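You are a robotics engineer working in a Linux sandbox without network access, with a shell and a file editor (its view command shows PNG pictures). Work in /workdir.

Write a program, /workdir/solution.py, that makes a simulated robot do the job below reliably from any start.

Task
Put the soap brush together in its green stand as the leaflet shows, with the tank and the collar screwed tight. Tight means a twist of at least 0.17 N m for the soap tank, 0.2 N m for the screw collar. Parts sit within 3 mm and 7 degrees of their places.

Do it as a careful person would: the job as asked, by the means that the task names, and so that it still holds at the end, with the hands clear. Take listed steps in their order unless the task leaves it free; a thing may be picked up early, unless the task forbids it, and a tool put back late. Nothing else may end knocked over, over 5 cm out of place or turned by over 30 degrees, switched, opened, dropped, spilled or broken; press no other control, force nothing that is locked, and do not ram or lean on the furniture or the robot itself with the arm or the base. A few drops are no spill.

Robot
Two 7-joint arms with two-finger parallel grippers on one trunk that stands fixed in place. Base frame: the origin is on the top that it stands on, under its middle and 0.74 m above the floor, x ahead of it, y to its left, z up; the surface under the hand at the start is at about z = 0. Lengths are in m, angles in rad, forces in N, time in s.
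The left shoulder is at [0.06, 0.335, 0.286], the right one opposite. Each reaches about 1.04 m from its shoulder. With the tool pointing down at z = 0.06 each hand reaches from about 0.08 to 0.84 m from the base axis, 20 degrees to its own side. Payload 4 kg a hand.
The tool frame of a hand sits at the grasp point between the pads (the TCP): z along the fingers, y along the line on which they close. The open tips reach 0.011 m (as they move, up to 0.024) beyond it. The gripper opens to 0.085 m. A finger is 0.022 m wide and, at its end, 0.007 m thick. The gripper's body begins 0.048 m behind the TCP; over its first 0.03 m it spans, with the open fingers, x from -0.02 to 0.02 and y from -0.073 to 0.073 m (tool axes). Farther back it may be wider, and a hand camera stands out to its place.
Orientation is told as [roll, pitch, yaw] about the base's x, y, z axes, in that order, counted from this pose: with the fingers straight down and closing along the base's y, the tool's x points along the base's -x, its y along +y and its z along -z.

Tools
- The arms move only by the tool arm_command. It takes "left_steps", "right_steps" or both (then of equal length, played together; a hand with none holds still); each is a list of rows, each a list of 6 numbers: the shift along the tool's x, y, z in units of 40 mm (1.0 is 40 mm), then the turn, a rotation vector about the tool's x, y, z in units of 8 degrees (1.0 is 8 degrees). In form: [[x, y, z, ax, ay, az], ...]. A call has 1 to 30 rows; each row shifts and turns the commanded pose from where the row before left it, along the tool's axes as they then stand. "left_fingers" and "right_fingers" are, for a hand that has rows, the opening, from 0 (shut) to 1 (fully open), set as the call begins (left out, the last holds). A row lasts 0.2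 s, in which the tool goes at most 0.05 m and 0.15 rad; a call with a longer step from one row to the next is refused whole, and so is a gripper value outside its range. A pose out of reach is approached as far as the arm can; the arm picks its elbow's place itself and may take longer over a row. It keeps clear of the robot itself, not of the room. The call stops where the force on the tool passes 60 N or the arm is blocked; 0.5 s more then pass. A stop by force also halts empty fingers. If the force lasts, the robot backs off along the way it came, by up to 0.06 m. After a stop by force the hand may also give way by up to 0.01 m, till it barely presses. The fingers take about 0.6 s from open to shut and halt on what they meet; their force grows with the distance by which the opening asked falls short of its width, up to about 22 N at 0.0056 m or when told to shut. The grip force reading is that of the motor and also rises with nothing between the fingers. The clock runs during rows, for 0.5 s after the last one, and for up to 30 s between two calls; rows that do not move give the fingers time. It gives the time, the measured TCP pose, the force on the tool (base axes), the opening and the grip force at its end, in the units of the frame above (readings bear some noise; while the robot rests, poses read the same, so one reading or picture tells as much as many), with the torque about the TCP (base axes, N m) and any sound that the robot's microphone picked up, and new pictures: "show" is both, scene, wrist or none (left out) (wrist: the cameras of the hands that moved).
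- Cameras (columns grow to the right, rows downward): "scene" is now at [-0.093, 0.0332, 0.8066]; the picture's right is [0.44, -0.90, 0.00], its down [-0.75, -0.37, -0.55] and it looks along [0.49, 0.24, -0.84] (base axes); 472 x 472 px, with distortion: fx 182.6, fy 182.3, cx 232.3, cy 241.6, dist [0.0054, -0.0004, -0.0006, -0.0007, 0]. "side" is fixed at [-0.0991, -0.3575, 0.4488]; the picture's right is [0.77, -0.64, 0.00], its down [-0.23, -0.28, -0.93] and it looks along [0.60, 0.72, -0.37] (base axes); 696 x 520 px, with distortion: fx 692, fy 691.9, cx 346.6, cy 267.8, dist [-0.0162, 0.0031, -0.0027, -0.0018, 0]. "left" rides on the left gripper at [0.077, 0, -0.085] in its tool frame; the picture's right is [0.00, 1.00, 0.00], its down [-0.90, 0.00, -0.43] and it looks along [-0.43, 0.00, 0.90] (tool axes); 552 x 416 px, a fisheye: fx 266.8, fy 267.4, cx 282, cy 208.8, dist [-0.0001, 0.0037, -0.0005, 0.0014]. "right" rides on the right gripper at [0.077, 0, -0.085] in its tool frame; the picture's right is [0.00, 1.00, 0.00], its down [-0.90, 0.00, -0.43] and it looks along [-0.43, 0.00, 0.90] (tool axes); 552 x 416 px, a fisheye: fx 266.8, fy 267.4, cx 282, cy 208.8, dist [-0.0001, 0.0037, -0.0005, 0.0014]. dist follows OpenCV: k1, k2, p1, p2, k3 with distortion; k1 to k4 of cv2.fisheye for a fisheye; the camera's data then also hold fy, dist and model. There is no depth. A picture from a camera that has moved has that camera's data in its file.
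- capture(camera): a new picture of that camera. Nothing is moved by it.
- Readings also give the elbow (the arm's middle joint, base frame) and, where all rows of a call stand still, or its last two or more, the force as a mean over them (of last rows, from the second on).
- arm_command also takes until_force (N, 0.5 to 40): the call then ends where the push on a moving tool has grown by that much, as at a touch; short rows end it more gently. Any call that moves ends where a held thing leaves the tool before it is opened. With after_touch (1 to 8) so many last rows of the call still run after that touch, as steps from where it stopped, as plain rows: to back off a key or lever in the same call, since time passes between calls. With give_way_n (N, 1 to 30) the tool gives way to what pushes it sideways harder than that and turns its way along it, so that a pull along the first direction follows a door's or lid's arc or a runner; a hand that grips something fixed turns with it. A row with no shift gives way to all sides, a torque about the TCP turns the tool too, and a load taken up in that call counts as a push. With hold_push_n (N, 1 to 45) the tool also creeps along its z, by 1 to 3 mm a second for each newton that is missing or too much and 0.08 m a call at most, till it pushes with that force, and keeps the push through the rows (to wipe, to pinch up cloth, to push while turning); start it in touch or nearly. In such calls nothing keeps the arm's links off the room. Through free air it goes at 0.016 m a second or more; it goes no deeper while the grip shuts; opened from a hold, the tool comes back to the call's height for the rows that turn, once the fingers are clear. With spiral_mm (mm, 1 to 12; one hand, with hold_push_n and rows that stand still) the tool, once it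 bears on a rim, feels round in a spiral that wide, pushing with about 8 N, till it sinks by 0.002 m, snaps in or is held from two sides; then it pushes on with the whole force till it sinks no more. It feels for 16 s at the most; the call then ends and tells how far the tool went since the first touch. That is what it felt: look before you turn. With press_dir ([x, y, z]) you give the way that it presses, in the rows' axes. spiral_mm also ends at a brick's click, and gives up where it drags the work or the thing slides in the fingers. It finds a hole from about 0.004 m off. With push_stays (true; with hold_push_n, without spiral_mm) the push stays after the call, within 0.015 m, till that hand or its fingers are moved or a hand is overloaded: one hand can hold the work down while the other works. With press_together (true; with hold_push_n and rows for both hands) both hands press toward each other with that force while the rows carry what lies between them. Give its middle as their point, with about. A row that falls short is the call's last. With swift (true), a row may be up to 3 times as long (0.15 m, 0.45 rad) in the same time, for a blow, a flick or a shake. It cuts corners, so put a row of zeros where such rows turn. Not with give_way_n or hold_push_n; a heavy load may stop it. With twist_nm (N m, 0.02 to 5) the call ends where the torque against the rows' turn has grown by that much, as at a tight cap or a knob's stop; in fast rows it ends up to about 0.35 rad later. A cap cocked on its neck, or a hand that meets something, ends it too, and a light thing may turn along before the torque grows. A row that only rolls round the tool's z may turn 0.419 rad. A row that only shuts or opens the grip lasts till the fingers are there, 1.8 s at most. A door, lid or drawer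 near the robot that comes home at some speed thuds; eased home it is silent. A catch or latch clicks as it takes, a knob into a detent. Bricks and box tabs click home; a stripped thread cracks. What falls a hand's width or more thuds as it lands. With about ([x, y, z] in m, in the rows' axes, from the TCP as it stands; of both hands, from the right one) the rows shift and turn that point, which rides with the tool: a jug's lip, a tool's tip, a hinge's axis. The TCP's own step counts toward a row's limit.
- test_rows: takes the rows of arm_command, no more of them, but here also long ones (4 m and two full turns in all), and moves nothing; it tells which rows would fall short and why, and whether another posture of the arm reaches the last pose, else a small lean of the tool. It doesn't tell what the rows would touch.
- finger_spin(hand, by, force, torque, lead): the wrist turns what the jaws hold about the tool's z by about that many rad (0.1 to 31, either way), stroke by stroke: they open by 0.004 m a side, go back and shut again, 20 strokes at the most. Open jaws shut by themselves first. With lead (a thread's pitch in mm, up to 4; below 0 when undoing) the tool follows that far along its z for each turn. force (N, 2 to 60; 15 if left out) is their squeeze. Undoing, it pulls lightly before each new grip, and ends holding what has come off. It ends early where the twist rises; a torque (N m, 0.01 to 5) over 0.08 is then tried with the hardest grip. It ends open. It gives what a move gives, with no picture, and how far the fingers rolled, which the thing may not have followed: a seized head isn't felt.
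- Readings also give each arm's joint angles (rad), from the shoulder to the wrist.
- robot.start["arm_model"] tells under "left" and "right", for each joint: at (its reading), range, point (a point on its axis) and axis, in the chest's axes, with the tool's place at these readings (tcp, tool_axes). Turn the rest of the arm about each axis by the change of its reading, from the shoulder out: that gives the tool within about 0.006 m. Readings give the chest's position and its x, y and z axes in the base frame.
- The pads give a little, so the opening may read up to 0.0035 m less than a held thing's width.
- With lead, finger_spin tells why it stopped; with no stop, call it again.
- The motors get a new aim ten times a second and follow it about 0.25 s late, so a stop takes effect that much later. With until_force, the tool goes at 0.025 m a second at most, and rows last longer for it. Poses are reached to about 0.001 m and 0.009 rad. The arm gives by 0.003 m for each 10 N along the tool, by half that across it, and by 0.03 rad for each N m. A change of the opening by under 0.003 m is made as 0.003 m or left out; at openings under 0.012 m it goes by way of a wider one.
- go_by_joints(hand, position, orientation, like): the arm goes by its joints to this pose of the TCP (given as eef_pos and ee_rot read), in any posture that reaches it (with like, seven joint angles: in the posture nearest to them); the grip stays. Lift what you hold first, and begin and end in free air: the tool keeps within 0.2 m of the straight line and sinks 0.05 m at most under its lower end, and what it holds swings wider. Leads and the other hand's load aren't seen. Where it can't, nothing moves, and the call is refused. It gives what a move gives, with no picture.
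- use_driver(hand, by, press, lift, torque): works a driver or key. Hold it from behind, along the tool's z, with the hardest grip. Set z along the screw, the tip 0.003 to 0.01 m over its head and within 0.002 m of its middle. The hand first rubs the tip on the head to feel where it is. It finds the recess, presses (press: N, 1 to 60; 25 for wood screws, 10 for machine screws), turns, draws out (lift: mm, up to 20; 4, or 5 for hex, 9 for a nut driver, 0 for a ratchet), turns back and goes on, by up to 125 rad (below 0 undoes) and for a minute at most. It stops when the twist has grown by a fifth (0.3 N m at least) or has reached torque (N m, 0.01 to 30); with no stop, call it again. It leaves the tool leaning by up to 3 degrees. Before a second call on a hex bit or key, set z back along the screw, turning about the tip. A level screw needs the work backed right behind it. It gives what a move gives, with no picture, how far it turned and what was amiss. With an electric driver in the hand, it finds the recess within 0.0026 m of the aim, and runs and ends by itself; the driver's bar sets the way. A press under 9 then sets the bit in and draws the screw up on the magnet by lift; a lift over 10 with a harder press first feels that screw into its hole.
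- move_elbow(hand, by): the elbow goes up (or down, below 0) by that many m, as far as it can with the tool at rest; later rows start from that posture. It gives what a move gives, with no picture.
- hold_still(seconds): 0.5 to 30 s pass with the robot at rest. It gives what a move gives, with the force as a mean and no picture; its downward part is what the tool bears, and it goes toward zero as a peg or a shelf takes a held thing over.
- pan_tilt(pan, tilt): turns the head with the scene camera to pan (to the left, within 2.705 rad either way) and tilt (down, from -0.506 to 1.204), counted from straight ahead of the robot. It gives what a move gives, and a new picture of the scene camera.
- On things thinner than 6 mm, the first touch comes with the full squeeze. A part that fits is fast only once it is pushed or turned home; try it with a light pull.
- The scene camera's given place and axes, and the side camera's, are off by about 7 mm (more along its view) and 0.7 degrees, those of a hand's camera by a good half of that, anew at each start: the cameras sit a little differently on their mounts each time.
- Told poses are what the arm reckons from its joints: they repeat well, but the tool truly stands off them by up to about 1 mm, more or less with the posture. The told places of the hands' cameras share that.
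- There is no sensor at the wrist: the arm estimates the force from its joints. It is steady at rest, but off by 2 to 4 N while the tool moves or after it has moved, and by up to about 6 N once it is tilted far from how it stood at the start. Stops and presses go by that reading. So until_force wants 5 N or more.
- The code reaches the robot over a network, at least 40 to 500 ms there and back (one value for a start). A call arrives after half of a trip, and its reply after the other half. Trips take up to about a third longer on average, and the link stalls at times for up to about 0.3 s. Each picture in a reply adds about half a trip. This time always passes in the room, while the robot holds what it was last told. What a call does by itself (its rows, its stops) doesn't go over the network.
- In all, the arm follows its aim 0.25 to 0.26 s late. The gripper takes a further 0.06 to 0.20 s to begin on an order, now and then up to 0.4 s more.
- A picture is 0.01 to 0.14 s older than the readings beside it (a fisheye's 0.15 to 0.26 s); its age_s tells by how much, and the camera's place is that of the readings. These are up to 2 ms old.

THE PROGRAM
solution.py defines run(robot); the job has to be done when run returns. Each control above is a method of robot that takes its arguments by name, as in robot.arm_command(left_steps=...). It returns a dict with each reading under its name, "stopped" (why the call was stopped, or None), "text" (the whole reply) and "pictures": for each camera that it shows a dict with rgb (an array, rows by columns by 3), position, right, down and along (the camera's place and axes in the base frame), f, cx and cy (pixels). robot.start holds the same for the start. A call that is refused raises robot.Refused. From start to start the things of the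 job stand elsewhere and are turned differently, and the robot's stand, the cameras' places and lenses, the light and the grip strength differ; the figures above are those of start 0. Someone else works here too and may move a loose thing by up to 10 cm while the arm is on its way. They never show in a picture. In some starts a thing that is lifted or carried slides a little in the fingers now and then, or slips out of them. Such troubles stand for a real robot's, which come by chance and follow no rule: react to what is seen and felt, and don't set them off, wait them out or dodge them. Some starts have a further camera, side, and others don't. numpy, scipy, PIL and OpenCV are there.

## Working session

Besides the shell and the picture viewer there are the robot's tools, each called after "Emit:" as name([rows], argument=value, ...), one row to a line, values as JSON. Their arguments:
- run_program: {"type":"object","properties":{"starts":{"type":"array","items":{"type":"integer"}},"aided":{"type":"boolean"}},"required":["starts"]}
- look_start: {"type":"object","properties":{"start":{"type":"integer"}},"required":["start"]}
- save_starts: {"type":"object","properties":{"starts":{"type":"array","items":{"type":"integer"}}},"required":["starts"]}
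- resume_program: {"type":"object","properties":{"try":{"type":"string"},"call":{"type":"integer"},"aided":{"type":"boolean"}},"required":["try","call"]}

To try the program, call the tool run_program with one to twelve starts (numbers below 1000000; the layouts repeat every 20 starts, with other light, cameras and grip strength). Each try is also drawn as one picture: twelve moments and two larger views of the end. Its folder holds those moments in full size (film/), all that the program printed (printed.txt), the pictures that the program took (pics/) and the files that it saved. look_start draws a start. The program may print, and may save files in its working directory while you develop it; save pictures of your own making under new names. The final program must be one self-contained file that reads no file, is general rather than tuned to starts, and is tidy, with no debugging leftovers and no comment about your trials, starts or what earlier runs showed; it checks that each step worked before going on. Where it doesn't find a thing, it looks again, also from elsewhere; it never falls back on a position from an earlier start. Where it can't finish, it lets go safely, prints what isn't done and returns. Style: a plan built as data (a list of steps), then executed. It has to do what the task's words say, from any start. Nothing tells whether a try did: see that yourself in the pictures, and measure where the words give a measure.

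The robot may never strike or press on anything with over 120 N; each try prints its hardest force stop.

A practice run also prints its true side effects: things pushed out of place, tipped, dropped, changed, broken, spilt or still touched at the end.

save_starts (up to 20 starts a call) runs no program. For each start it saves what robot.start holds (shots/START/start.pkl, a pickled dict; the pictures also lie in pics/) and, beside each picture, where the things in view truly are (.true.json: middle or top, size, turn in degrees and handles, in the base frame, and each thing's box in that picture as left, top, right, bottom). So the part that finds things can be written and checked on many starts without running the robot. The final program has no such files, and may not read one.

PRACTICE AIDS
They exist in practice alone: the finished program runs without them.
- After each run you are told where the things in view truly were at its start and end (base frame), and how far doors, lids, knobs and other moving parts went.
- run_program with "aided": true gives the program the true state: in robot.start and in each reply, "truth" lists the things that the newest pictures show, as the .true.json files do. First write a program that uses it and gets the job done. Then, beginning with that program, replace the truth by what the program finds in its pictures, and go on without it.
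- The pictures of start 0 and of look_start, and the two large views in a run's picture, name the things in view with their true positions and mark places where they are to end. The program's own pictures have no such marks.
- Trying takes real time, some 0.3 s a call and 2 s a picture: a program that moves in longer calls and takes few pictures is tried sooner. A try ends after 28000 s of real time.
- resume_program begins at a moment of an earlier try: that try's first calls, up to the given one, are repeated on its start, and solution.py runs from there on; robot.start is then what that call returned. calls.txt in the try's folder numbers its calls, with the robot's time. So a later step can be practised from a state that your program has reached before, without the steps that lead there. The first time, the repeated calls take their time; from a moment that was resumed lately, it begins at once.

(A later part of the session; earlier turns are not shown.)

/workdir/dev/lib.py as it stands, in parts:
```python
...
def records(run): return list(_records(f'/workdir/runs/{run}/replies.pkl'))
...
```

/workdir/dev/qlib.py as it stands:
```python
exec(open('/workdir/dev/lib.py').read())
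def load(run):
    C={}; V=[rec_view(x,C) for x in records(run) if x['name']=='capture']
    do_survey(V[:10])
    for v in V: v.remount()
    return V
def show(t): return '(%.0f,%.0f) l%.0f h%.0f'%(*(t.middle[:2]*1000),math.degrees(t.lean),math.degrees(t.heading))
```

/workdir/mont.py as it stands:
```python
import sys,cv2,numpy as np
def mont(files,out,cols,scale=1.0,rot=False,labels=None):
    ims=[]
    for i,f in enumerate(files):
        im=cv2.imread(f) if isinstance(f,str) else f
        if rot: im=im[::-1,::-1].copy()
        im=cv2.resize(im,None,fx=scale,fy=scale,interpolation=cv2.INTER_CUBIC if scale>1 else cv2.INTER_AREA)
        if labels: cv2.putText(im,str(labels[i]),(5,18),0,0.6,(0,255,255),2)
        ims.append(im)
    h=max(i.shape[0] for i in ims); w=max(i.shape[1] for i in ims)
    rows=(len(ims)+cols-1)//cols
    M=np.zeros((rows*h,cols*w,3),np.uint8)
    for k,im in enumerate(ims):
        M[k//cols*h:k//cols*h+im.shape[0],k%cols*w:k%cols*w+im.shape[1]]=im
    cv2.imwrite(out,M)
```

```bash
cd /workdir && L=runs/036_start92/log.txt; grep -n "Setback\|choose_hold" $L | cut -c1-200; n=$(grep -n "Setback" $L | sed -n 2p | cut -d: -f1); awk -v n=$n 'NR>=n-34 && NR<=n+14' $L | cut -c1-250
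```

```text
147:PRINT Setback: the soap tank is not where it stood.
224:  # choose_hold ('right', 0.036, 2.27, [0.59, 0.9, 0.0, 1.8, -1.3, 1.27, 2.69])
395:PRINT Setback: the left hand fell short of its aim (stopped in row 1 (left hand): the torque grew by the amount asked; the commanded pose is now the measured one).
404:PRINT Setback: the right hand fell short of its aim (out of reach).
411:  # choose_hold ('right', 0.036, 2.27, [0.58, 0.9, 0.0, 1.8, -1.3, 1.27, 2.69])
468:PRINT Setback: the left hand fell short of its aim (stopped in row 1 (left hand): the torque grew by the amount asked; the commanded pose is now the measured one).
477:PRINT Setback: the right hand fell short of its aim (out of reach).
484:  # choose_hold ('left', 0.032, 4.19, [-0.31, 0.82, 0.0, 2.15, 2.45, -1.32, -0.12])
546:PRINT Setback: the right hand fell short of its aim (stopped in row 1 (right hand): the torque grew by the amount asked; the commanded pose is now the measured one).
564:  # choose_hold ('left', 0.037, 4.19, [-0.74, 0.95, -0.6, 2.11, -0.4, 1.08, 2.6])
616:PRINT Setback: the right hand fell short of its aim (stopped in row 1 (right hand): the torque grew by the amount asked; the commanded pose is now the measured one).
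628:  # choose_hold ('left', 0.03, 4.54, [-0.58, 0.81, 0.0, 2.39, 2.3, -1.14, 0.05])
704:PRINT Setback: the right arm is refused every way.
726:PRINT Setback: the right arm is refused every way.
752:PRINT Setback: the right arm is refused every way.
818:  # choose_hold ('left', 0.037, 4.19, [-0.77, 0.9, -0.6, 2.16, -0.41, 1.09, 2.61])
  # twist 0.26 [0, 0, 0, 0, 0, 719]
227 t402 arm l 5 fingers=0.772 244.9 166.3 89.1 r 0.002 -0.003 -0.922 F 0.1 -0.1 -0.8 Tz -0.05 w 0.0656 0.1 q3 0.155   valve(245,166,47,56,0) spring(245,166,63,54,0) tank(245,167,60,163,0)
  # twist -0.15 [0, 0, 0, 0, 0, 719]
228 t404 arm l 2 nm=0.6 fingers=0 245.0 166.3 89.2 r 0.0 -0.004 -0.985 F 0.8 0.3 -0.2 Tz 0.04 w 0.0513 44.8 q3 0.14 STOP in row 2 (left hand): the torque grew by the amount asked  head(245,167,25,164,0) valve(245,167,47,55,0) spring(245,166,63,52,0) 
  # twist -0.12 [0, 0, 0, 0, 0, 723]
229 t405 arm l 1 nm=0.6 245.4 166.6 89.3 r -0.001 -0.004 -1.009 F -0.7 -0.8 -0.4 Tz -0.01 w 0.0513 44.4 q3 0.133 STOP in row 1 (left hand): the torque grew by the amount asked  head(245,167,25,163,0) valve(245,167,47,53,0) spring(246,167,63,51,0) pis
  # twist -0.13 [0, 0, 0, 0, 0, 724]
230 t406 arm l 1 nm=0.6 245.5 167.1 89.5 r -0.003 -0.003 -1.033 F -0.7 -0.1 -0.5 Tz 0.09 w 0.0513 44.7 q3 0.126 STOP in row 1 (left hand): the torque grew by the amount asked  stand(244,166,11,24,0) head(245,167,25,161,0) valve(245,167,47,52,0) sprin
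  # twist -0.11 [0, 0, 0, 0, 0, 726]
231 t407 arm l 1 nm=0.6 245.7 167.4 89.5 r -0.002 -0.003 -1.054 F -0.1 -0.8 0.0 Tz 0.01 w 0.0513 44.5 q3 0.124 STOP in row 1 (left hand): the torque grew by the amount asked  stand(245,166,11,24,0) head(245,168,25,160,0) valve(245,168,47,51,0) spring
  # twist -0.02 [0, 0, 0, 0, 0, 727]
232 t408 arm l 1 nm=0.6 245.9 167.6 89.5 r -0.004 -0.005 -1.075 F -0.7 -0.3 -0.6 Tz 0.09 w 0.0513 44.6 q3 0.119 STOP in row 1 (left hand): the torque grew by the amount asked  stand(245,167,11,23,0) head(245,168,25,159,0) valve(245,168,47,50,0) sprin
  # twist -0.03 [0, 0, 0, 0, 0, 728]
233 t409 arm l 1 nm=0.6 246.1 167.7 89.4 r -0.003 0.0 -1.099 F -0.5 0.0 -0.7 Tz 0.01 w 0.0513 45.2 q3 0.117 STOP in row 1 (left hand): the torque grew by the amount asked  head(245,168,25,158,0) valve(245,168,47,48,0) spring(246,168,63,46,0) piston(2
  # twist 0.11 [0, 0, 0, 0, 0, 729]
234 t410 arm l 1 nm=0.6 246.5 168.0 89.4 r -0.004 0.0 -1.119 F 0.6 -0.5 -1.3 Tz -0.09 w 0.0513 44.3 q3 0.113 STOP in row 1 (left hand): the torque grew by the amount asked  stand(245,167,11,22,0) head(246,169,25,157,0) valve(246,168,47,47,0) spring(2
  # twist 0.02 [0, 0, 0, 0, 0, 730]
235 t411 arm l 1 nm=0.6 246.6 168.6 89.4 r -0.005 -0.002 -1.141 F -0.8 -1.1 -0.7 Tz 0.01 w 0.0513 44.7 q3 0.108 STOP in row 1 (left hand): the torque grew by the amount asked  stand(245,168,11,22,0) head(246,169,25,155,0) valve(246,169,47,46,0) sprin
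  # twist -0.24 [0, 0, 0, 0, 0, 732]
236 t412 arm l 1 nm=0.6 246.9 169.0 89.4 r -0.005 -0.003 -1.164 F -0.7 -2.4 -1.7 Tz 0.01 w 0.0513 44.4 q3 0.103 STOP in row 1 (left hand): the torque grew by the amount asked  stand(246,168,11,21,0) head(246,169,25,154,0) valve(246,169,47,45,0) sprin
  # twist -0.22 [0, 0, 0, 0, 0, 733]
237 t413 arm l 1 nm=0.6 247.0 169.3 89.4 r -0.007 -0.004 -1.183 F -0.5 -1.4 -0.2 Tz 0.03 w 0.0513 44.7 q3 0.099 STOP in row 1 (left hand): the torque grew by the amount asked  stand(246,168,11,20,0) head(246,170,25,153,0) valve(246,169,47,44,0) sprin
  # twist -0.07 [0, 0, 0, 0, 0, 734]
238 t414 arm l 1 nm=0.6 247.4 169.7 89.3 r -0.004 -0.003 -1.201 F 0.1 0.1 -0.5 Tz 0.05 w 0.0513 43.9 q3 0.101 STOP in row 1 (left hand): the torque grew by the amount asked  stand(246,169,11,19,0) head(247,170,25,152,0) valve(247,170,47,43,0) spring(
  # twist 0.03 [0, 0, 0, 0, 0, 735]
239 t415 arm l 1 nm=0.6 247.7 169.8 89.6 r -0.01 -0.003 -1.223 F -0.5 -0.4 0.8 Tz 0.01 w 0.0513 44.6 q3 0.087 STOP in row 1 (left hand): the torque grew by the amount asked  head(247,170,25,151,1) valve(247,170,47,41,1) spring(248,170,63,39,1) piston
  # twist 0.02 [0, 0, 0, 0, 0, 736]
240 t416 arm l 1 nm=0.6 248.7 170.5 89.5 r -0.016 -0.002 -1.26 F 0.8 0.8 2.5 Tz 0.08 w 0.0513 44.6 q3 0.073 STOP in row 1 (left hand): the torque grew by the amount asked  stand(247,169,11,19,0) head(247,171,25,149,1) valve(248,171,47,39,1) spring(24
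  # twist -0.04 [0, 0, 0, 0, 0, 739]
241 t417 arm l 1 nm=0.6 249.0 171.2 89.8 r -0.016 0.002 -1.283 F 1.3 -0.3 -0.3 Tz 0.06 w 0.0513 44.6 q3 0.07 STOP in row 1 (left hand): the torque grew by the amount asked  stand(247,170,11,19,0) head(248,171,26,148,2) valve(248,171,47,38,2) spring(2
  # twist -0.21 [0, 0, 0, 0, 0, 740]
242 t418 arm l 1 nm=0.6 249.7 171.8 89.7 r -0.014 0.0 -1.3 F 1.1 0.2 -1.0 Tz 0.35 w 0.0513 44.6 q3 0.065 STOP in row 1 (left hand): the torque grew by the amount asked  head(248,171,26,147,2) valve(248,172,47,37,2) spring(249,171,64,35,2) piston(250,
  # twist 0.10 [0, 0, 0, 0, 0, 741]
243 t420 arm l 1 nm=0.6 251.0 172.4 90.0 r -0.02 0.002 -1.334 F 1.2 1.4 1.4 Tz 0.15 w 0.0513 44.2 q3 0.054 STOP in row 1 (left hand): the torque grew by the amount asked  stand(248,170,11,19,0) head(249,172,26,145,2) valve(249,172,47,36,2) spring(250
PRINT Setback: the left hand fell short of its aim (stopped in row 1 (left hand): the torque grew by the amount asked; the commanded pose is now the measured one).
== let_go 
244 t421 arm l 2 fingers=0.768 251.0 172.4 90.0 r -0.02 0.003 -1.334 F -0.4 0.7 0.7 Tz -0.09 w 0.0653 0.1 q3 0.054   valve(250,172,47,36,2)
245 t425 arm l 3 force=20 250.2 172.1 170.1 r -0.02 0.002 -1.334 F -1.1 -0.3 -3.4 Tz -0.09 w 0.0653 0.1 q3 0.07   head(249,171,26,145,2) valve(249,172,47,36,2)
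246 t428 go_ l 0  370.2 274.2 220.7 r -0.009 -0.009 -1.47 F -2.2 -1.0 -0.8 Tz -0.12 w 0.0653 0.0 q3 0.103   valve(250,172,47,36,2)
247 t430 go_ l 0  409.0 453.2 278.1 r -0.003 -0.009 -1.608 F -1.7 -1.6 -1.7 Tz 0.0 w 0.0653 0.1 q3 0.03   
248 t433 go_ l 0  329.6 639.9 339.5 r 0.002 -0.004 -1.737 F 0.4 -1.2 -1.8 Tz -0.08 w 0.0653 0.0 q3 0.023   valve(249,172,47,36,2)
249 t434 arm r 2 fingers=0.785 251.6 166.3 43.0 r -0.117 1.175 -1.323 F 4.1 -2.4 3.2 Tz 0.21 w 0.0677 0.0 q3 0.049   head(248,171,25,145,0) valve(248,171,47,36,0) spring(249,170,63,33,0) piston(249,171,80,-168,0) tank(248,171,60,140,0)
250 t440 arm r 4 force=20 260.1 172.2 170.4 r -0.093 1.178 -1.301 F 1.4 1.3 1.2 Tz 0.01 w 0.0677 0.0 q3 0.106   
PRINT Setback: the right hand fell short of its aim (out of reach).
== let_go 
251 t443 go_ r 0  260.2 171.9 420.0 r -0.093 1.174 -1.304 F 2.6 -1.5 2.8 Tz -0.01 w 0.0677 0.0 q3 0.106   
252 t448 go_ r 0  404.9 -113.6 391.1 r -0.627 0.234 -2.757 F 0.9 -0.2 2.3 Tz -0.12 w 0.0677 0.0 q3 0.066   
253 t453 go_ r 0  330.0 -480.3 419.9 r -0.002 -0.002 1.744 F 1.4 0.3 2.8 Tz 0.06 w 0.0677 0.1 q3 0.279   
254 t454 go_ r 0  329.5 -480.3 339.6 r 0.0 -0.004 1.745 F 2.5 -0.7 2.6 Tz 0.08 w 0.0677 0.0 q3 0.278   
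```

```bash
cd /workdir && L=runs/036_start92/log.txt; awk 'NR>=224 && NR<=362' $L | grep -v "go_ " | cut -c1-250 | awk 'NR<14 || NR>88'; python - <<'EOF'
exec(open('/workdir/dev/qlib.py').read())
for x in records('036_start92'):
    if 215<=x['n']<=243 and 'readings' in x:
        r=x['readings']; print(x['n'],x['name'][:3],'R',r['right_wrist_force'],r['right_torque'],r['right_width'],r['right_finger_force'],r['right_ee_rot'],'L',r['left_torque'])
EOF
```

```text
  # choose_hold ('right', 0.036, 2.27, [0.59, 0.9, 0.0, 1.8, -1.3, 1.27, 2.69])
158 PIC right screw soap tank wall 355 
  # fit_stacked soap tank [-0.3  0.2  0. ] 0.63 0.69
  # check_loose None
159 t279 arm r 1  261.2 145.8 146.1 r 0.007 1.188 -0.871 F 1.3 0.9 5.0 Tz 0.13 w 0.0853 0.0 q3 -0.049   
160 t284 arm r 3 force=8 261.0 146.4 42.0 r 0.007 1.188 -0.871 F 2.0 0.3 1.9 Tz 0.1 w 0.0853 0.0 q3 -0.058   
161 t286 arm r 1 force=8 247.8 161.9 41.9 r 0.005 1.189 -0.871 F 2.5 -1.5 2.4 Tz -0.05 w 0.0853 0.1 q3 -0.08   
162 t287 arm r 2 fingers=0 248.7 161.7 42.1 r 0.009 1.189 -0.862 F 2.2 -1.7 2.3 Tz -0.02 w 0.0527 44.5 q3 -0.079   spring(245,166,63,54,0) piston(245,166,80,-150,0)
163 t289 arm l 2 fingers=0.913 329.9 639.8 339.8 r 0.0 0.002 -1.745 F 0.4 -1.6 0.0 Tz -0.08 w 0.0775 0.0 q3 -0.009   
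167 PIC left screw soap tank wall 382 
  # fit_stacked soap tank [-0.3  0.1  0. ] 0.71 0.63
168 t299 arm l 1  244.7 165.9 128.4 r 0.002 0.004 -0.922 F -0.6 0.8 0.6 Tz 0.05 w 0.0775 0.0 q3 -0.009   
169 t301 arm l 3 force=8 fingers=0.772 244.2 166.3 88.5 r 0.002 0.004 -0.922 F -0.2 -0.2 1.8 Tz 0.13 w 0.0656 0.0 q3 0.051   
207 t377 arm l 5 nm=0.6 fingers=0 245.0 165.8 89.3 r 0.002 -0.002 -1.468 F -0.9 1.5 1.9 Tz 0.26 w 0.0513 44.9 q3 0.009   spring(245,166,63,53,0) piston(246,166,80,-151,0) tank(245,167,61,-75,0)
  # twist 0.13 [0, 0, 0, 0, 0, 596]
208 t379 arm l 5 fingers=0.772 245.1 166.0 88.5 r 0.002 -0.002 -0.922 F -0.4 -1.0 0.0 Tz -0.04 w 0.0663 0.1 q3 0.178   spring(245,166,63,54,0) piston(245,166,80,-151,0)
  # twist -0.07 [0, 0, 0, 0, 0, 596]
209 t381 arm l 5 nm=0.6 fingers=0 244.9 166.0 88.4 r 0.0 -0.002 -1.47 F -1.5 -0.2 -0.2 Tz 0.05 w 0.052 44.4 q3 -0.01   tank(245,167,61,-107,0)
  # twist -0.07 [0, 0, 0, 0, 0, 628]
210 t382 arm l 5 fingers=0.772 245.0 166.1 88.7 r 0.0 -0.002 -0.925 F 0.1 0.5 -2.0 Tz -0.06 w 0.066 0.1 q3 0.161   
  # twist -0.09 [0, 0, 0, 0, 0, 628]
211 t385 arm l 5 nm=0.6 fingers=0 244.8 166.3 88.5 r 0.0 -0.004 -1.469 F -1.1 -0.5 0.5 Tz 0.06 w 0.0513 43.6 q3 0.014   spring(245,166,63,53,0) tank(245,167,61,-138,0)
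  # twist 0.20 [0, 0, 0, 0, 0, 659]
212 t387 arm l 5 fingers=0.772 244.7 165.9 89.4 r 0.0 -0.003 -0.922 F -1.0 0.2 -0.6 Tz -0.07 w 0.0663 0.0 q3 0.185   spring(245,166,63,54,0)
  # twist 0.06 [0, 0, 0, 0, 0, 659]
213 t388 arm l 3 nm=0.6 fingers=0 244.9 166.0 89.4 r 0.0 -0.002 -1.088 F -0.5 0.2 1.4 Tz -0.04 w 0.0517 44.8 q3 0.103   head(244,166,25,165,0) valve(244,166,46,56,0) spring(245,166,63,53,0) tank(244,166,61,-147,0)
  # twist 0.18 [0, 0, 0, 0, 0, 668]
214 t389 arm l 1 nm=0.6 244.9 165.9 89.3 r 0.001 -0.002 -1.166 F 0.3 -0.2 3.4 Tz 0.09 w 0.0517 44.6 q3 0.082   head(245,166,25,165,0) valve(245,166,46,56,0) spring(245,166,63,54,0) tank(244,166,60,-152,0)
  # twist 0.14 [0, 0, 0, 0, 0, 673]
215 t390 arm l 1 nm=0.6 244.9 165.9 89.3 r 0.002 -0.002 -1.244 F -1.5 1.2 2.0 Tz 0.14 w 0.0517 45.1 q3 0.061   tank(245,166,60,-156,0)
  # twist 0.14 [0, 0, 0, 0, 0, 677]
216 t391 arm l 1 nm=0.6 244.8 166.0 89.3 r 0.001 -0.002 -1.319 F 0.5 1.0 3.4 Tz 0.1 w 0.0517 45.4 q3 0.042   spring(245,166,63,53,0) tank(245,166,60,-160,0)
  # twist 0.26 [0, 0, 0, 0, 0, 682]
217 t391 arm l 1 nm=0.6 244.9 166.1 89.2 r 0.002 -0.001 -1.39 F 0.0 0.5 2.7 Tz 0.13 w 0.0517 44.1 q3 0.023   head(245,167,25,165,0) tank(245,167,60,-164,0)
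  # twist 0.20 [0, 0, 0, 0, 0, 686]
218 t392 arm l 1 nm=0.6 244.9 166.0 89.2 r 0.002 -0.002 -1.468 F -0.1 0.7 1.5 Tz 0.12 w 0.0517 44.7 q3 0.002   tank(245,167,60,-169,0)
  # twist 0.09 [0, 0, 0, 0, 0, 690]
219 t394 arm l 5 fingers=0.772 244.5 166.0 88.6 r 0.0 -0.002 -0.922 F -0.3 0.4 -0.2 Tz 0.0 w 0.0656 0.1 q3 0.169   valve(245,166,47,56,0) spring(245,166,63,54,0)
  # twist 0.01 [0, 0, 0, 0, 0, 690]
220 t395 arm l 2 nm=0.6 fingers=0 244.8 166.4 88.8 r 0.002 -0.002 -1.002 F -0.7 -1.0 0.2 Tz 0.05 w 0.052 44.6 q3 0.148   spring(245,166,63,53,0) tank(245,167,60,-173,0)
  # twist -0.06 [0, 0, 0, 0, 0, 695]
221 t396 arm l 1 nm=0.6 244.8 166.4 88.7 r 0.002 -0.002 -1.08 F 0.1 -0.9 0.1 Tz 0.19 w 0.052 44.8 q3 0.127   tank(245,167,60,-178,0)
  # twist -0.01 [0, 0, 0, 0, 0, 699]
222 t397 arm l 1 nm=0.6 244.9 166.5 88.7 r 0.0 -0.002 -1.154 F -0.4 -0.8 -0.2 Tz 0.23 w 0.052 44.6 q3 0.108   valve(245,167,47,55,0) tank(245,167,60,178,0)
  # twist 0.04 [0, 0, 0, 0, 0, 703]
223 t398 arm l 1 nm=0.6 244.9 166.4 88.7 r 0.002 -0.002 -1.222 F -1.2 -1.5 -0.5 Tz 0.27 w 0.052 44.2 q3 0.089   spring(246,166,63,53,0) piston(246,166,80,-151,0) tank(245,167,60,174,0)
  # twist 0.12 [0, 0, 0, 0, 0, 707]
224 t398 arm l 1 nm=0.6 244.7 166.3 88.6 r 0.001 -0.002 -1.294 F 0.0 1.4 -2.6 Tz 0.33 w 0.052 44.6 q3 0.072   valve(245,166,47,55,0) spring(245,166,63,53,0) piston(245,166,80,-151,0) tank(245,167,60,170,0)
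  # twist 0.25 [0, 0, 0, 0, 0, 711]
225 t399 arm l 1 nm=0.6 244.7 166.3 88.6 r 0.002 -0.002 -1.363 F -0.6 0.0 -1.8 Tz 0.32 w 0.052 44.5 q3 0.052   tank(245,167,60,166,0)
  # twist 0.28 [0, 0, 0, 0, 0, 715]
226 t400 arm l 1 nm=0.6 244.7 166.4 88.6 r 0.0 -0.002 -1.431 F 0.2 -0.2 -1.3 Tz 0.29 w 0.052 44.8 q3 0.033   valve(245,167,47,55,0) tank(245,167,60,162,0)
  # twist 0.26 [0, 0, 0, 0, 0, 719]
227 t402 arm l 5 fingers=0.772 244.9 166.3 89.1 r 0.002 -0.003 -0.922 F 0.1 -0.1 -0.8 Tz -0.05 w 0.0656 0.1 q3 0.155   valve(245,166,47,56,0) spring(245,166,63,54,0) tank(245,167,60,163,0)
215 arm R [-0.1, -0.6, 2.0] [0.0, -0.3, -0.14] 0.0527 43.9 [0.003, 1.189, -0.871] L [0.06, -0.3, 0.14]
216 arm R [-0.1, -0.5, 2.0] [0.03, -0.31, -0.26] 0.0527 44.2 [0.003, 1.189, -0.876] L [-0.02, -0.07, 0.1]
217 arm R [0.8, -0.5, 2.5] [-0.07, -0.23, -0.2] 0.0527 44.9 [0.003, 1.189, -0.876] L [0.03, -0.1, 0.13]
218 arm R [1.2, -0.3, 2.5] [-0.05, -0.26, -0.09] 0.0527 44.3 [0.004, 1.189, -0.873] L [0.05, -0.17, 0.12]
219 arm R [1.6, 0.1, 2.5] [-0.06, -0.23, -0.02] 0.0527 44.4 [0.003, 1.189, -0.871] L [0.02, -0.07, 0.0]
220 arm R [1.2, 0.8, 2.2] [-0.12, -0.11, 0.05] 0.0527 44.4 [0.002, 1.188, -0.873] L [0.21, -0.15, 0.05]
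221 arm R [1.1, 0.7, 2.3] [-0.13, -0.13, 0.0] 0.0527 44.5 [0.003, 1.188, -0.874] L [0.23, 0.01, 0.19]
222 arm R [1.0, 1.5, 2.1] [-0.16, -0.03, -0.05] 0.0527 44.7 [0.002, 1.189, -0.88] L [0.27, -0.23, 0.23]
223 arm R [0.7, 2.0, 2.5] [-0.21, -0.23, -0.13] 0.0527 44.7 [0.001, 1.188, -0.883] L [0.05, -0.27, 0.27]
224 arm R [0.3, 1.6, 3.5] [-0.35, -0.43, -0.26] 0.0527 44.4 [0.003, 1.188, -0.878] L [-0.09, -0.19, 0.33]
225 arm R [0.2, 1.7, 3.3] [-0.35, -0.41, -0.29] 0.0527 44.7 [0.002, 1.189, -0.88] L [0.01, -0.07, 0.32]
226 arm R [0.3, 1.9, 3.4] [-0.39, -0.38, -0.27] 0.0527 44.2 [0.0, 1.189, -0.882] L [0.02, -0.1, 0.29]
227 arm R [1.0, 2.0, 3.4] [-0.32, -0.28, 0.14] 0.0527 44.2 [0.002, 1.189, -0.871] L [0.15, -0.16, -0.05]
228 arm R [1.3, 1.1, 2.8] [-0.21, -0.31, 0.11] 0.0527 44.4 [0.0, 1.19, -0.89] L [0.04, 0.0, 0.04]
229 arm R [2.2, 1.1, 2.5] [0.0, -0.04, 0.12] 0.0527 44.0 [-0.004, 1.191, -0.92] L [0.13, -0.22, -0.01]
230 arm R [0.9, 1.5, 2.9] [-0.27, -0.17, 0.1] 0.0527 44.2 [-0.007, 1.189, -0.946] L [0.09, -0.18, 0.09]
231 arm R [2.3, -0.3, 4.0] [-0.2, -0.19, 0.01] 0.0527 44.6 [-0.007, 1.19, -0.965] L [0.17, -0.27, 0.01]
232 arm R [1.7, 0.3, 4.0] [-0.25, -0.26, 0.02] 0.0527 44.2 [-0.007, 1.19, -0.984] L [-0.05, -0.31, 0.09]
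233 arm R [2.3, -1.0, 3.5] [-0.29, -0.12, -0.11] 0.0527 44.5 [-0.011, 1.192, -1.012] L [0.18, -0.1, 0.01]
234 arm R [2.5, -1.0, 3.9] [-0.22, -0.23, -0.02] 0.0527 44.1 [-0.01, 1.193, -1.028] L [0.09, -0.22, -0.09]
235 arm R [3.4, -0.4, 2.1] [-0.09, -0.08, 0.23] 0.0527 44.5 [-0.011, 1.192, -1.053] L [0.21, -0.25, 0.01]
236 arm R [2.5, 0.1, 3.1] [-0.21, -0.08, 0.21] 0.0527 44.0 [-0.011, 1.19, -1.075] L [0.38, -0.22, 0.01]
237 arm R [1.5, 0.2, 2.4] [-0.18, -0.06, 0.07] 0.0527 44.3 [-0.016, 1.19, -1.098] L [0.17, -0.17, 0.03]
238 arm R [1.6, -0.6, 5.2] [-0.35, -0.29, -0.03] 0.0527 44.2 [-0.009, 1.191, -1.106] L [0.13, -0.15, 0.05]
239 arm R [2.7, -3.4, 6.3] [0.03, -0.12, -0.01] 0.0527 44.6 [-0.035, 1.188, -1.152] L [0.05, -0.23, 0.01]
240 arm R [4.4, -2.7, 5.4] [-0.43, -0.14, 0.05] 0.0527 44.6 [-0.061, 1.185, -1.208] L [0.25, -0.21, 0.08]
241 arm R [2.6, -2.1, 5.9] [-0.4, -0.19, 0.22] 0.0527 44.5 [-0.086, 1.183, -1.251] L [0.22, -0.1, 0.06]
242 arm R [1.0, -0.7, 2.9] [-0.25, -0.13, -0.1] 0.0527 44.2 [-0.091, 1.178, -1.269] L [0.18, -0.12, 0.35]
243 arm R [1.5, -3.5, 3.3] [-0.12, -0.15, -0.15] 0.0527 44.7 [-0.114, 1.175, -1.321] L [-0.12, -0.19, 0.15]
```

```bash
cd /workdir && grep -c "torque grew" runs/03[0-6]*/log.txt | grep -v ":0"; L=runs/036_start92/log.txt; awk 'NR>=628 && NR<=756' $L | grep -v "twist\|nm=0.6\|fingers=0.772" | cut -c1-250 | awk 'NR>16' | head -70
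```

```text
runs/035_start82/log.txt:14
runs/036_start92/log.txt:71
runs/036_start95/log.txt:21
410 t789 arm l 1 force=8 237.9 186.0 42.7 r 0.003 1.188 1.402 F 1.4 2.6 0.6 Tz -0.29 w 0.0853 0.0 q3 -0.045   
411 t790 arm l 2 fingers=0 238.4 186.3 42.7 r 0.002 1.188 1.4 F 0.9 3.0 0.8 Tz -0.25 w 0.053 43.4 q3 -0.045   stand(238,179,11,-1,0) head(237,179,25,77,0) valve(237,179,47,-33,0) spring(236,178,63,-35,0) tank(237,179,60,72,0)
412 t792 arm r 2 fingers=0.913 329.7 -480.3 339.7 r 0.0 0.0 1.74 F 0.8 2.0 3.8 Tz 0.11 w 0.0775 0.0 q3 0.216   
413 t794 go_ r 0  448.8 -300.2 335.5 r 0.005 0.025 1.833 F 1.6 -1.4 2.8 Tz 0.09 w 0.0775 0.0 q3 0.103   
414 t796 go_ r 0  431.7 -45.4 314.7 r -0.009 0.028 1.918 F 0.6 0.9 2.1 Tz 0.18 w 0.0775 0.1 q3 0.063   
415 t798 go_ r 0  244.9 176.9 279.4 r -0.003 0.004 1.991 F 2.1 1.1 2.4 Tz 0.03 w 0.0775 0.0 q3 -0.019   
416 t800 go_ r 0  244.8 176.9 168.4 r -0.002 0.002 1.991 F 1.7 -0.5 5.0 Tz 0.12 w 0.0775 0.0 q3 0.012   
417 PIC right screw soap tank wall 1073 
  # fit_stacked soap tank [0.1 0.1 0. ] 0.59 0.59
418 t801 arm r 2  237.1 178.7 128.7 r -0.003 0.002 1.991 F 0.9 0.2 5.3 Tz 0.07 w 0.0775 0.0 q3 0.016   
== tighten soap tank
425 t810 hol r 0 seconds=0.5 234.9 178.9 88.6 r -0.002 0.002 1.841 F 2.1 -1.1 2.2 Tz 0.67 w 0.0517 43.7 q3 0.066   
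426 t811 hol r 0 seconds=0.5 234.9 178.8 88.6 r -0.002 0.002 1.841 F 1.9 -1.0 2.3 Tz 0.65 w 0.0517 44.1 q3 0.066   
428 t814 go_ r 0  234.8 178.2 280.3 r -0.003 0.0 1.819 F 2.5 0.3 3.8 Tz 0.03 w 0.0656 0.0 q3 0.098   
429 t817 go_ r 0  429.7 -46.3 314.8 r 0.0 -0.012 1.789 F 1.8 -0.1 3.0 Tz 0.2 w 0.0656 0.1 q3 0.066   tank(235,179,60,68,0)
430 t819 go_ r 0  448.0 -301.5 334.6 r 0.0 -0.012 1.768 F 1.8 0.0 2.3 Tz 0.07 w 0.0656 0.1 q3 0.047   
431 t821 go_ r 0  329.4 -480.6 339.8 r 0.0 -0.004 1.744 F 0.3 0.2 4.3 Tz 0.08 w 0.0656 0.1 q3 0.129   tank(235,179,60,69,0)
432 t823 arm l 2 fingers=1 240.9 205.0 42.9 r -0.002 1.189 1.33 F -2.2 0.0 0.3 Tz 0.04 w 0.0853 0.1 q3 -0.005   
433 t824 arm l 4 fingers=1 240.4 205.3 146.9 r -0.001 1.185 1.33 F -0.5 1.7 -0.8 Tz -0.15 w 0.0853 0.1 q3 0.017   
434 PIC left tighten soap tank wall 1109 
  # fit_stacked soap tank [-0.  -0.1  0. ] 0.66 0.74
  # choose_grasp ('right', 0.011, 0.2, 0.79, 0.52)
== pick pump button
435 t828 go_ l 0  240.3 205.6 339.7 r -0.013 1.181 1.32 F -0.1 1.2 -2.0 Tz -0.25 w 0.0853 0.0 q3 0.014   
436 t830 go_ l 0  410.1 254.3 308.9 r -0.34 0.922 1.534 F -1.7 -0.4 -1.6 Tz 0.01 w 0.0853 0.1 q3 0.063   
437 t832 go_ l 0  544.9 370.3 347.0 r -0.609 0.831 1.885 F -2.0 -0.3 -1.9 Tz -0.11 w 0.0853 0.1 q3 0.099   
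438 t834 go_ l 0  575.0 392.7 367.5 r -0.782 0.754 2.033 F -0.3 -0.9 -2.9 Tz -0.1 w 0.0853 0.1 q3 0.019   
439 t835 go_ l 0  561.7 365.9 379.7 r -0.794 0.785 2.149 F 1.2 1.4 -1.3 Tz -0.26 w 0.0853 0.1 q3 -0.075   
440 t838 go_ l 0  489.2 631.7 374.2 r -0.569 0.707 -3.047 F -0.1 -0.4 -0.4 Tz 0.06 w 0.0853 0.0 q3 0.045   
441 t840 go_ l 0  375.0 691.6 342.3 r -0.222 0.463 -2.208 F -0.8 0.7 -0.4 Tz 0.08 w 0.0853 0.0 q3 0.04   
442 t842 go_ l 0  329.7 640.1 340.1 r 0.0 0.0 -1.739 F -0.7 2.0 -0.5 Tz -0.04 w 0.0853 0.1 q3 0.03   
443 t843 arm r 2 fingers=0.553 329.8 -480.2 339.7 r 0.001 -0.004 1.745 F 0.3 0.3 4.4 Tz 0.1 w 0.0476 0.1 q3 0.129   
444 t846 go_ r 0  512.4 -326.8 469.9 r -0.415 0.255 2.156 F 0.3 -0.4 3.6 Tz 0.12 w 0.0476 0.0 q3 -0.105   
445 t848 go_ r 0  487.4 -120.0 371.9 r -0.243 0.271 2.688 F 1.3 -0.9 2.5 Tz 0.11 w 0.0476 0.1 q3 0.072   
446 t850 go_ r 0  355.2 49.8 273.8 r -0.078 0.255 -3.026 F -0.2 0.4 3.1 Tz 0.17 w 0.0476 0.0 q3 0.017   
447 go_by_joints REFUSED it found no way there; nothing moved
448 t852 go_ r 0  355.4 50.1 339.9 r -0.084 0.253 -3.03 F 3.0 -0.6 2.8 Tz 0.1 w 0.0476 0.0 q3 0.009   
449 t852 go_ r 0  349.5 6.6 339.9 r -0.054 0.195 -3.054 F 1.7 0.6 4.5 Tz 0.06 w 0.0476 0.1 q3 0.021   
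450 go_by_joints REFUSED it found no way there; nothing moved
451 t854 go_ r 0  310.2 39.2 352.5 r -0.138 0.139 -3.028 F 2.2 0.4 2.2 Tz 0.07 w 0.0476 0.1 q3 -0.019   
452 t855 go_ r 0  270.3 109.1 179.0 r 0.167 0.234 -2.583 F -1.2 -1.6 4.0 Tz 0.26 w 0.0476 0.0 q3 0.04   
453 go_by_joints REFUSED it found no way there; nothing moved
454 t858 go_ r 0  269.3 109.6 340.6 r 0.169 0.237 -2.581 F 0.3 -2.3 1.7 Tz -0.01 w 0.0476 0.0 q3 0.012   
455 t859 go_ r 0  223.6 91.2 273.7 r 0.164 0.192 -2.515 F 2.2 1.0 2.3 Tz 0.09 w 0.0476 0.1 q3 -0.03   
456 t860 go_ r 0  88.1 195.4 219.4 r 0.044 0.203 -2.313 F 1.2 -1.0 3.9 Tz 0.05 w 0.0476 0.1 q3 -0.016   
457 go_by_joints REFUSED it found no way there; nothing moved
PRINT Setback: the right arm is refused every way.
== let_go 
458 t862 go_ r 0  87.6 195.1 280.0 r 0.044 0.203 -2.315 F 2.1 -0.8 2.1 Tz 0.06 w 0.0476 0.0 q3 -0.028   
459 t864 go_ r 0  315.8 68.2 301.7 r 0.03 0.152 -2.871 F 0.2 -0.1 3.7 Tz 0.02 w 0.0476 0.1 q3 0.0   
460 t866 go_ r 0  429.7 -133.4 318.8 r 0.021 0.099 2.85 F 0.8 0.5 1.7 Tz 0.04 w 0.0476 0.0 q3 -0.002   
461 t868 go_ r 0  423.8 -335.7 331.8 r 0.007 0.054 2.297 F 2.0 0.5 3.1 Tz 0.19 w 0.0476 0.0 q3 0.002   
462 t870 go_ r 0  329.5 -479.9 339.8 r -0.003 0.0 1.74 F 5.6 0.2 2.8 Tz 0.05 w 0.0476 0.0 q3 0.255   
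  # choose_grasp ('right', 0.008, 0.2, 2.88, 2.62)
== pick pump button
463 t874 go_ r 0  530.2 -254.2 402.2 r 0.04 0.416 -3.042 F 0.2 -0.3 3.0 Tz -0.01 w 0.0476 0.1 q3 0.061   
464 t877 go_ r 0  409.0 66.6 272.9 r 0.108 0.187 -1.616 F 1.9 1.1 3.3 Tz 0.12 w 0.0476 0.1 q3 0.037   
465 go_by_joints REFUSED it found no way there; nothing moved
466 t878 go_ r 0  409.1 66.9 340.3 r 0.108 0.189 -1.618 F 1.1 0.0 2.7 Tz -0.07 w 0.0476 0.0 q3 0.031   
467 t880 go_ r 0  389.3 57.9 324.2 r 0.143 -0.058 -1.323 F 1.7 0.1 2.5 Tz 0.11 w 0.0476 0.1 q3 -0.003   
468 go_by_joints REFUSED it found no way there; nothing moved
469 t881 go_ r 0  305.6 140.4 332.3 r 0.112 0.044 -1.075 F 0.5 1.2 3.8 Tz 0.12 w 0.0476 0.1 q3 -0.072   
470 t883 go_ r 0  75.4 156.8 215.1 r -0.085 0.096 -0.49 F 2.3 1.6 4.0 Tz 0.07 w 0.0476 0.2 q3 -0.005   
471 go_by_joints REFUSED it found no way there; nothing moved
472 t884 go_ r 0  112.8 139.7 219.3 r -0.017 0.03 -0.48 F 3.3 -0.8 4.1 Tz 0.08 w 0.0476 0.0 q3 0.017   
473 t886 go_ r 0  101.0 157.3 222.6 r -0.121 0.143 -0.335 F 2.9 -0.2 3.9 Tz 0.08 w 0.0476 0.1 q3 0.072   
474 t887 go_ r 0  90.6 218.5 169.8 r -0.005 0.199 -0.26 F 2.5 0.8 4.2 Tz 0.25 w 0.0476 0.0 q3 -0.01   
475 go_by_joints REFUSED it found no way there; nothing moved
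PRINT Setback: the right arm is refused every way.
== let_go 
```

```bash
cd /workdir && L=runs/036_start95/log.txt; n=$(grep -n "Setback" $L | sed -n 1p | cut -d: -f1); awk -v n=$n 'NR>=n-14 && NR<=n+16' $L | cut -c1-220
```

```text
  # twist 0.32 [0, 0, 0, 0, 0, 750]
185 t313 arm l 2 nm=0.6 fingers=0 336.2 -44.5 91.2 r 0.005 0.0 2.408 F -0.8 -2.5 -0.6 Tz 0.38 w 0.0512 32.1 q3 -0.058   head(336,-45,26,73,1) valve(336,-45,48,-157,1) spring(336,-44,64,48,1) piston(336,-44,81,143,1) tank
  # twist 0.65 [0, 0, 0, 0, 0, 754]
186 t314 arm l 1 nm=0.6 336.2 -44.5 91.5 r 0.002 -0.005 2.354 F -1.0 -3.5 -0.8 Tz 0.7 w 0.0508 31.8 q3 -0.072   head(336,-45,27,73,1) valve(335,-44,48,-158,1) spring(336,-44,65,48,1) piston(336,-44,82,143,1) tank(336,-45
  # twist 1.00 [0, 0, 0, 0, 0, 757]
187 t315 hol r 0 seconds=0.5 336.0 -38.6 44.4 r -0.01 1.192 1.495 F 1.9 6.1 1.2 Tz -1.02 w 0.0533 33.0 q3 0.332   spring(336,-43,65,48,1) tank(335,-44,62,-56,1)
  # twist 1.02 [0, 0, 0, 0, 0, 757]
188 t316 hol r 0 seconds=0.5 336.0 -38.6 44.4 r -0.01 1.192 1.495 F 1.8 6.1 1.3 Tz -1.0 w 0.0533 33.2 q3 0.332   
  # twist 1.00 [0, 0, 0, 0, 0, 757]
189 t317 arm l 3 fingers=0.772 336.0 -43.6 171.1 r -0.002 0.003 2.33 F -0.3 -0.8 -2.2 Tz -0.13 w 0.0657 0.0 q3 -0.089   stand(336,-45,11,-22,0) head(336,-45,27,74,1) valve(336,-44,48,-156,1) spring(336,-44,65,49,1) pisto
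190 t320 go_ l 0  490.2 180.7 227.6 r -0.007 0.004 3.067 F -0.3 -1.9 -1.2 Tz -0.02 w 0.0651 0.1 q3 -0.054   
191 t322 go_ l 0  481.3 442.9 284.4 r 0.0 0.004 -2.478 F 0.4 -1.4 -1.8 Tz 0.02 w 0.0651 0.2 q3 -0.017   
192 t324 go_ l 0  329.4 640.3 340.3 r 0.002 -0.004 -1.744 F 0.2 -0.3 -1.3 Tz 0.03 w 0.0651 0.1 q3 0.003   valve(335,-44,48,-156,1)
193 t325 arm r 2 fingers=1 336.7 -18.7 45.1 r -0.01 1.192 1.517 F 1.0 3.8 2.8 Tz -0.16 w 0.0853 0.0 q3 0.333   head(336,-45,25,75,0) valve(336,-45,47,-155,0) spring(336,-44,63,50,0) piston(337,-45,80,145,0) tank(336,-45,
PRINT Setback: the right hand fell short of its aim (out of reach).
== let_go 
194 t326 arm r 2 fingers=1 336.7 -19.0 44.9 r -0.01 1.192 1.517 F 1.0 4.1 2.9 Tz -0.13 w 0.0853 0.1 q3 0.333   
195 t331 arm r 4 force=20 336.8 -17.9 151.8 r -0.026 1.187 1.508 F 1.6 4.2 3.1 Tz -0.41 w 0.0853 0.1 q3 0.709  ['right hand out of reach, approached as far as the arm can: row 4 (row 4: joint 6 at its end (1 is at the sh
PRINT Setback: the right hand fell short of its aim (out of reach).
== let_go 
196 t332 arm r 2 fingers=1 336.7 -17.9 151.6 r -0.026 1.187 1.508 F 1.5 4.3 3.1 Tz -0.4 w 0.0853 0.0 q3 0.709   
197 t333 arm r 1 force=20 337.0 -16.7 162.3 r -0.042 1.177 1.503 F 0.6 4.6 3.3 Tz -0.3 w 0.0853 0.1 q3 0.714  ['right hand out of reach, approached as far as the arm can: row 1 (row 1: joint 6 at its end (1 is at the sho
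198 t335 go_ r 0  402.4 -173.3 248.0 r 0.598 0.569 1.805 F 0.8 3.8 2.4 Tz -0.12 w 0.0853 0.0 q3 0.49   
199 t338 go_ r 0  366.8 -311.8 324.7 r 0.461 0.033 1.787 F -0.8 1.6 0.0 Tz 0.07 w 0.0853 0.0 q3 0.244   
200 t340 go_ r 0  268.8 -384.5 366.8 r 0.124 -0.08 1.949 F -1.4 1.0 -0.3 Tz -0.01 w 0.0853 0.1 q3 0.009   
201 t341 go_ r 0  329.9 -480.5 339.9 r 0.004 -0.003 1.744 F -0.8 2.0 -0.2 Tz -0.09 w 0.0853 0.0 q3 0.154   
== screw soap tank
  # choose_hold ('right', 0.04, 5.59, [1.49, 0.93, 0.0, 1.7, 0.86, 1.51, -2.73])
202 t345 go_ r 0  368.9 -369.8 315.7 r 0.346 0.244 2.011 F -0.5 2.1 0.3 Tz -0.03 w 0.0853 0.2 q3 0.058   
203 t347 go_ r 0  388.9 -222.2 321.3 r 0.447 0.705 2.36 F 0.8 2.8 2.4 Tz -0.2 w 0.0853 0.0 q3 0.054   
204 t350 go_ r 0  316.3 -23.2 340.8 r 0.002 1.187 2.447 F 1.3 4.0 0.2 Tz -0.51 w 0.0853 0.1 q3 -0.012   
```

```bash
cd /workdir && cat dev/lib.py | head -60; grep -c REFUSED runs/*/log.txt | grep -v ":0"; L=runs/036_start92/log.txt; awk 'NR>=727 && NR<=790' $L | cut -c1-150 | grep -v "^4[6-7]" | head -50
```

```text
import glob, pickle, sys, os
sys.path.insert(0, '/workdir')
from mont import mont
for f in sorted(glob.glob('/workdir/src/[a-z]_*.py')):
    exec(compile(open(f).read(), f, 'exec'))
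TRUE = dict(zip(["brush stand","bristle head","soap valve","pump spring","pump piston","soap tank","pump button","screw collar"], PARTS))
def true_things(t):
    return {TRUE[x['name']]: standing(TRUE[x['name']], x['centre'], x['foot_top_z'][0]) for x in (t or []) if x['name'] in TRUE}
def survey_views(s):
    S = pickle.load(open(f'/workdir/runs/020_start{s}/survey.pkl', 'rb'))
    V = []; T = {}; C = {}
    for x in S:
        T.update(true_things(x['truth']))
        if x['hand'] == 'scene': continue
        p, R = np.array(x['pos']), axes_from_angles(x['rot']); v = View(x['pic'], C.setdefault(x['hand'], Camera(x['pic'], p, R)), p, R, 0.0851)
        v.rgb = x['pic']['rgb']; v.hand = x['hand']; V.append(v)
    return V, T
SS = [0,1,2,4,5,7,8,10,12,14,15,17]
def height_picture(room, things):
    im = cv2.applyColorMap((room.heights / 0.28 * 255).astype(np.uint8), cv2.COLORMAP_TURBO)
    im = cv2.resize(im, None, fx=3, fy=3, interpolation=cv2.INTER_NEAREST)
    for t in things:
        cv2.circle(im, (int((t.foot[1] - room.Y[0]) / room.CELL * 3 + 1.5), int((t.foot[0] - room.X[0]) / room.CELL * 3 + 1.5)), int(t.part.radius / room.CELL * 3), (255, 255, 255), 1)
    return im[::-1, ::-1].copy()
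exec(open('/workdir/dev/recorder.py').read())
def records(run): return list(_records(f'/workdir/runs/{run}/replies.pkl'))
def rec_view(x, C):
    h = x['args']['camera']; r = x['readings']; pic = _unpack(x['reply'])['pictures'][h]
    p, R = np.array(r[h + '_eef_pos']), axes_from_angles(r[h + '_ee_rot'])
    v = View(pic, C.setdefault(h, Camera(pic, p, R)), p, R, r[h + '_width'])
    v.rgb = pic['rgb']; v.hand = h; v.tag = x['tag']; v.n = x['n']; v.truth = {TRUE[n]: t for n, t in x['truth'].items()}; v.width = r[h + '_width']
    return v
def true_thing(part, x):
    return Thing(part, np.array(x['centre']) - UP * part.height / 2, UP)
def crop(v, point, half, scale, draw=None):
    c = np.round(v.project(np.array(point))).astype(int)
    im = cv2.copyMakeBorder(v.rgb[..., ::-1].copy(), 400, 400, 400, 400, cv2.BORDER_CONSTANT)
    c = np.clip(c, -200, 700)
    im = im[c[1] + 400 - half:c[1] + 400 + half, c[0] + 400 - half:c[0] + 400 + half]
    im = cv2.resize(im, None, fx=scale, fy=scale, interpolation=cv2.INTER_CUBIC)
    for pts, col in draw or ():
        for p in (pts - c + half + 0.5) * scale - 0.5:
            cv2.circle(im, (int(round(p[0])), int(round(p[1]))), 1, col, -1)
    return im
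def best_offset(sk, reach, step=1.0):
    g=np.arange(-reach,reach+1e-6,step); G=np.dstack(np.meshgrid(g,g)).reshape(-1,2)
    o=G[np.argmax(sk.strength(sk.pixels+G[:,None]))]
    for st in (0.4,0.12):
        g=np.arange(-3,4)*st; G=o+np.dstack(np.meshgrid(g,g)).reshape(-1,2)
        o=G[np.argmax(sk.strength(sk.pixels+G[:,None]))]
    return o, sk.agreement((sk.pixels+o)[None])[0]
import time
def run_survey(run):
    C={}; R=[x for x in records(run) if x['name']=='capture']; V=[rec_view(x, C) for x in R[:10]]
    return V,{p:true_thing(p,t) for p,t in V[-1].truth.items()}
LAY={s:f'026_start{s}' for s in (1,2,3,7)}; LAY.update({s%20:f'027_start{s}' for s in (6,9,11,13,16,18,19,32)})
def all_surveys():
    for s in range(20):
        yield (s,*(run_survey(LAY[s]) if s in LAY else survey_views(s)))
def do_survey(V):
runs/026_start1/log.txt:1
runs/029_start22/log.txt:7
runs/032_start56/log.txt:2
runs/033_start66/log.txt:64
runs/036_start92/log.txt:12
== let_go 
480 t896 go_ r 0  385.7 -442.0 403.5 r -0.017 0.209 2.595 F -0.5 1.5 3.7 Tz -0.01 w 0.0615 0.0 q3 0.059   
481 t899 go_ r 0  330.4 -479.7 339.7 r 0.0 0.003 1.742 F 0.1 -2.3 3.1 Tz 0.2 w 0.0615 0.1 q3 0.15   
  # choose_grasp ('right', 0.011, 0.2, 0.79, 0.52)
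== pick pump button
482 t901 arm r 2 fingers=0.553 330.1 -479.8 340.0 r 0.0 0.003 1.74 F 0.8 -2.4 3.1 Tz 0.18 w 0.0476 0.1 q3 0.15   
483 t904 go_ r 0  509.8 -280.4 371.7 r -0.297 0.256 2.335 F 2.1 -0.8 3.4 Tz 0.19 w 0.0476 0.1 q3 0.099   
484 t906 go_ r 0  492.3 54.7 443.0 r -0.618 0.49 2.854 F 1.5 -0.8 3.1 Tz 0.11 w 0.0476 0.0 q3 0.094   
485 t908 go_ r 0  267.6 66.2 166.4 r 0.131 -0.071 3.11 F 0.7 1.5 3.5 Tz 0.2 w 0.0476 0.0 q3 0.042   
486 go_by_joints REFUSED it found no way there; nothing moved
487 t910 go_ r 0  175.0 147.3 202.4 r -0.174 0.01 -2.923 F 3.2 -0.7 4.8 Tz 0.11 w 0.0476 0.0 q3 0.08   
488 go_by_joints REFUSED it found no way there; nothing moved
489 t912 go_ r 0  174.4 147.7 280.4 r -0.174 0.009 -2.925 F 3.2 -0.7 2.7 Tz 0.0 w 0.0476 0.1 q3 0.082   
490 t913 go_ r 0  28.8 182.6 261.6 r -0.212 -0.084 -2.776 F 1.8 -0.8 3.9 Tz 0.1 w 0.0476 0.1 q3 0.028   
491 t914 go_ r 0  136.1 106.4 226.0 r 0.045 -0.054 -2.876 F 2.0 2.3 3.5 Tz 0.09 w 0.0476 0.1 q3 0.037   
492 go_by_joints REFUSED it found no way there; nothing moved
493 t916 go_ r 0  137.0 106.1 280.4 r 0.047 -0.051 -2.876 F 0.3 0.9 3.9 Tz 0.06 w 0.0476 0.1 q3 0.037   
494 t918 go_ r 0  167.4 67.8 322.9 r 0.084 0.045 -2.822 F 1.5 0.3 5.3 Tz 0.07 w 0.0476 0.0 q3 0.206   
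495 t920 go_ r 0  81.7 160.2 237.7 r -0.147 0.002 -2.789 F 0.8 0.4 2.7 Tz 0.17 w 0.0476 0.0 q3 0.106   
496 t922 go_ r 0  -2.6 218.2 171.0 r -0.358 -0.051 -2.839 F 4.5 -0.2 1.3 Tz 0.27 w 0.0476 0.1 q3 0.019   
497 go_by_joints REFUSED it found no way there; nothing moved
PRINT Setback: the right arm is refused every way.
== let_go 
498 t924 go_ r 0  -2.5 218.5 280.3 r -0.359 -0.049 -2.84 F 0.3 -0.5 2.2 Tz -0.01 w 0.0476 0.1 q3 0.056   
499 t926 go_ r 0  261.6 120.0 297.2 r -0.275 -0.018 3.026 F 0.8 0.3 2.4 Tz 0.03 w 0.0476 0.0 q3 0.007   
500 t928 go_ r 0  415.4 -83.0 312.3 r -0.187 -0.001 2.602 F 2.8 0.3 4.5 Tz 0.14 w 0.0476 0.2 q3 -0.002   
501 t930 go_ r 0  430.1 -309.6 326.6 r -0.095 0.009 2.177 F 1.4 -1.6 4.1 Tz 0.12 w 0.0476 0.0 q3 0.075   
502 t932 go_ r 0  329.6 -480.2 340.2 r -0.004 0.002 1.742 F 2.7 1.1 2.8 Tz -0.01 w 0.0476 0.0 q3 0.321   
  # choose_grasp ('right', 0.004, 0.0, 5.76, 5.5)
== pick pump button
503 t935 go_ r 0  442.9 -260.5 330.5 r 0.007 0.04 2.025 F 1.7 2.5 3.1 Tz 0.01 w 0.0476 0.0 q3 0.195   
504 t937 go_ r 0  365.5 22.3 303.5 r -0.005 0.033 2.313 F -0.4 1.3 1.8 Tz 0.13 w 0.0476 0.1 q3 0.042   
505 t939 go_ r 0  85.8 219.7 129.7 r 0.0 0.005 2.615 F -0.4 0.9 5.2 Tz 0.08 w 0.0476 0.1 q3 -0.003   
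506 t940 go_ r 0  85.3 219.7 104.7 r 0.002 0.003 2.615 F 0.1 2.1 4.9 Tz 0.2 w 0.0476 0.0 q3 -0.003   
507 PIC right pick pump button wall 1177 
  # check_loose [0.  0.4 0.2]
508 t942 arm r 3 fingers=0.553 84.9 221.0 57.2 r 0.0 0.003 2.615 F 0.4 -0.9 4.6 Tz 0.09 w 0.0476 0.1 q3 0.0   
509 PIC right pick pump button wall 1179 
  # check_loose [-0.3  0.9  0.2]
510 t944 arm r 2 force=8 fingers=0.412 85.0 220.7 30.8 r 0.002 0.003 2.615 F 2.0 -1.2 4.8 Tz 0.13 w 0.0357 0.0 q3 0.002   
511 t945 arm r 2 fingers=0.188 85.0 220.8 31.2 r 0.0 0.003 2.615 F 1.7 -1.1 5.4 Tz 0.09 w 0.0184 9.0 q3 0.003   button(85,221,10,-93,1)
512 t946 arm r 2  84.6 220.5 106.3 r 0.002 0.003 2.615 F 0.6 -0.2 1.4 Tz 0.11 w 0.0184 9.2 q3 0.007   button(85,220,85,-93,1)
== insert pump button
513 t948 arm r 7  206.7 207.6 155.4 r -0.002 0.0 2.356 F 0.4 0.3 3.6 Tz 0.04 w 0.0184 9.2 q3 0.079   button(207,207,134,-108,1)
514 PIC right insert pump button wall 1185 
  # misfit 1.0
  # fit_stacked soap tank [-0.1  0.1  0. ] 0.74 0.81
515 t949 arm r 2  234.2 178.8 137.3 r -0.002 0.0 2.358 F 2.5 1.5 3.4 Tz 0.07 w 0.0184 9.1 q3 0.077   button(234,179,116,-108,1)
516 t952 arm r 10 force=6 234.8 180.0 123.3 r -0.002 0.002 2.358 F 1.3 0.1 5.0 Tz 0.13 w 0.0184 9.5 q3 0.079 STOP in row 9 (right hand): force  valve(
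517 t954 arm r 8  235.0 179.3 122.6 r -0.003 0.002 2.358 F 0.4 0.9 6.7 Tz 0.11 w 0.019 12.2 q3 0.079   valve(235,179,46,-37,0) spring(235,179,63,-39,0
```

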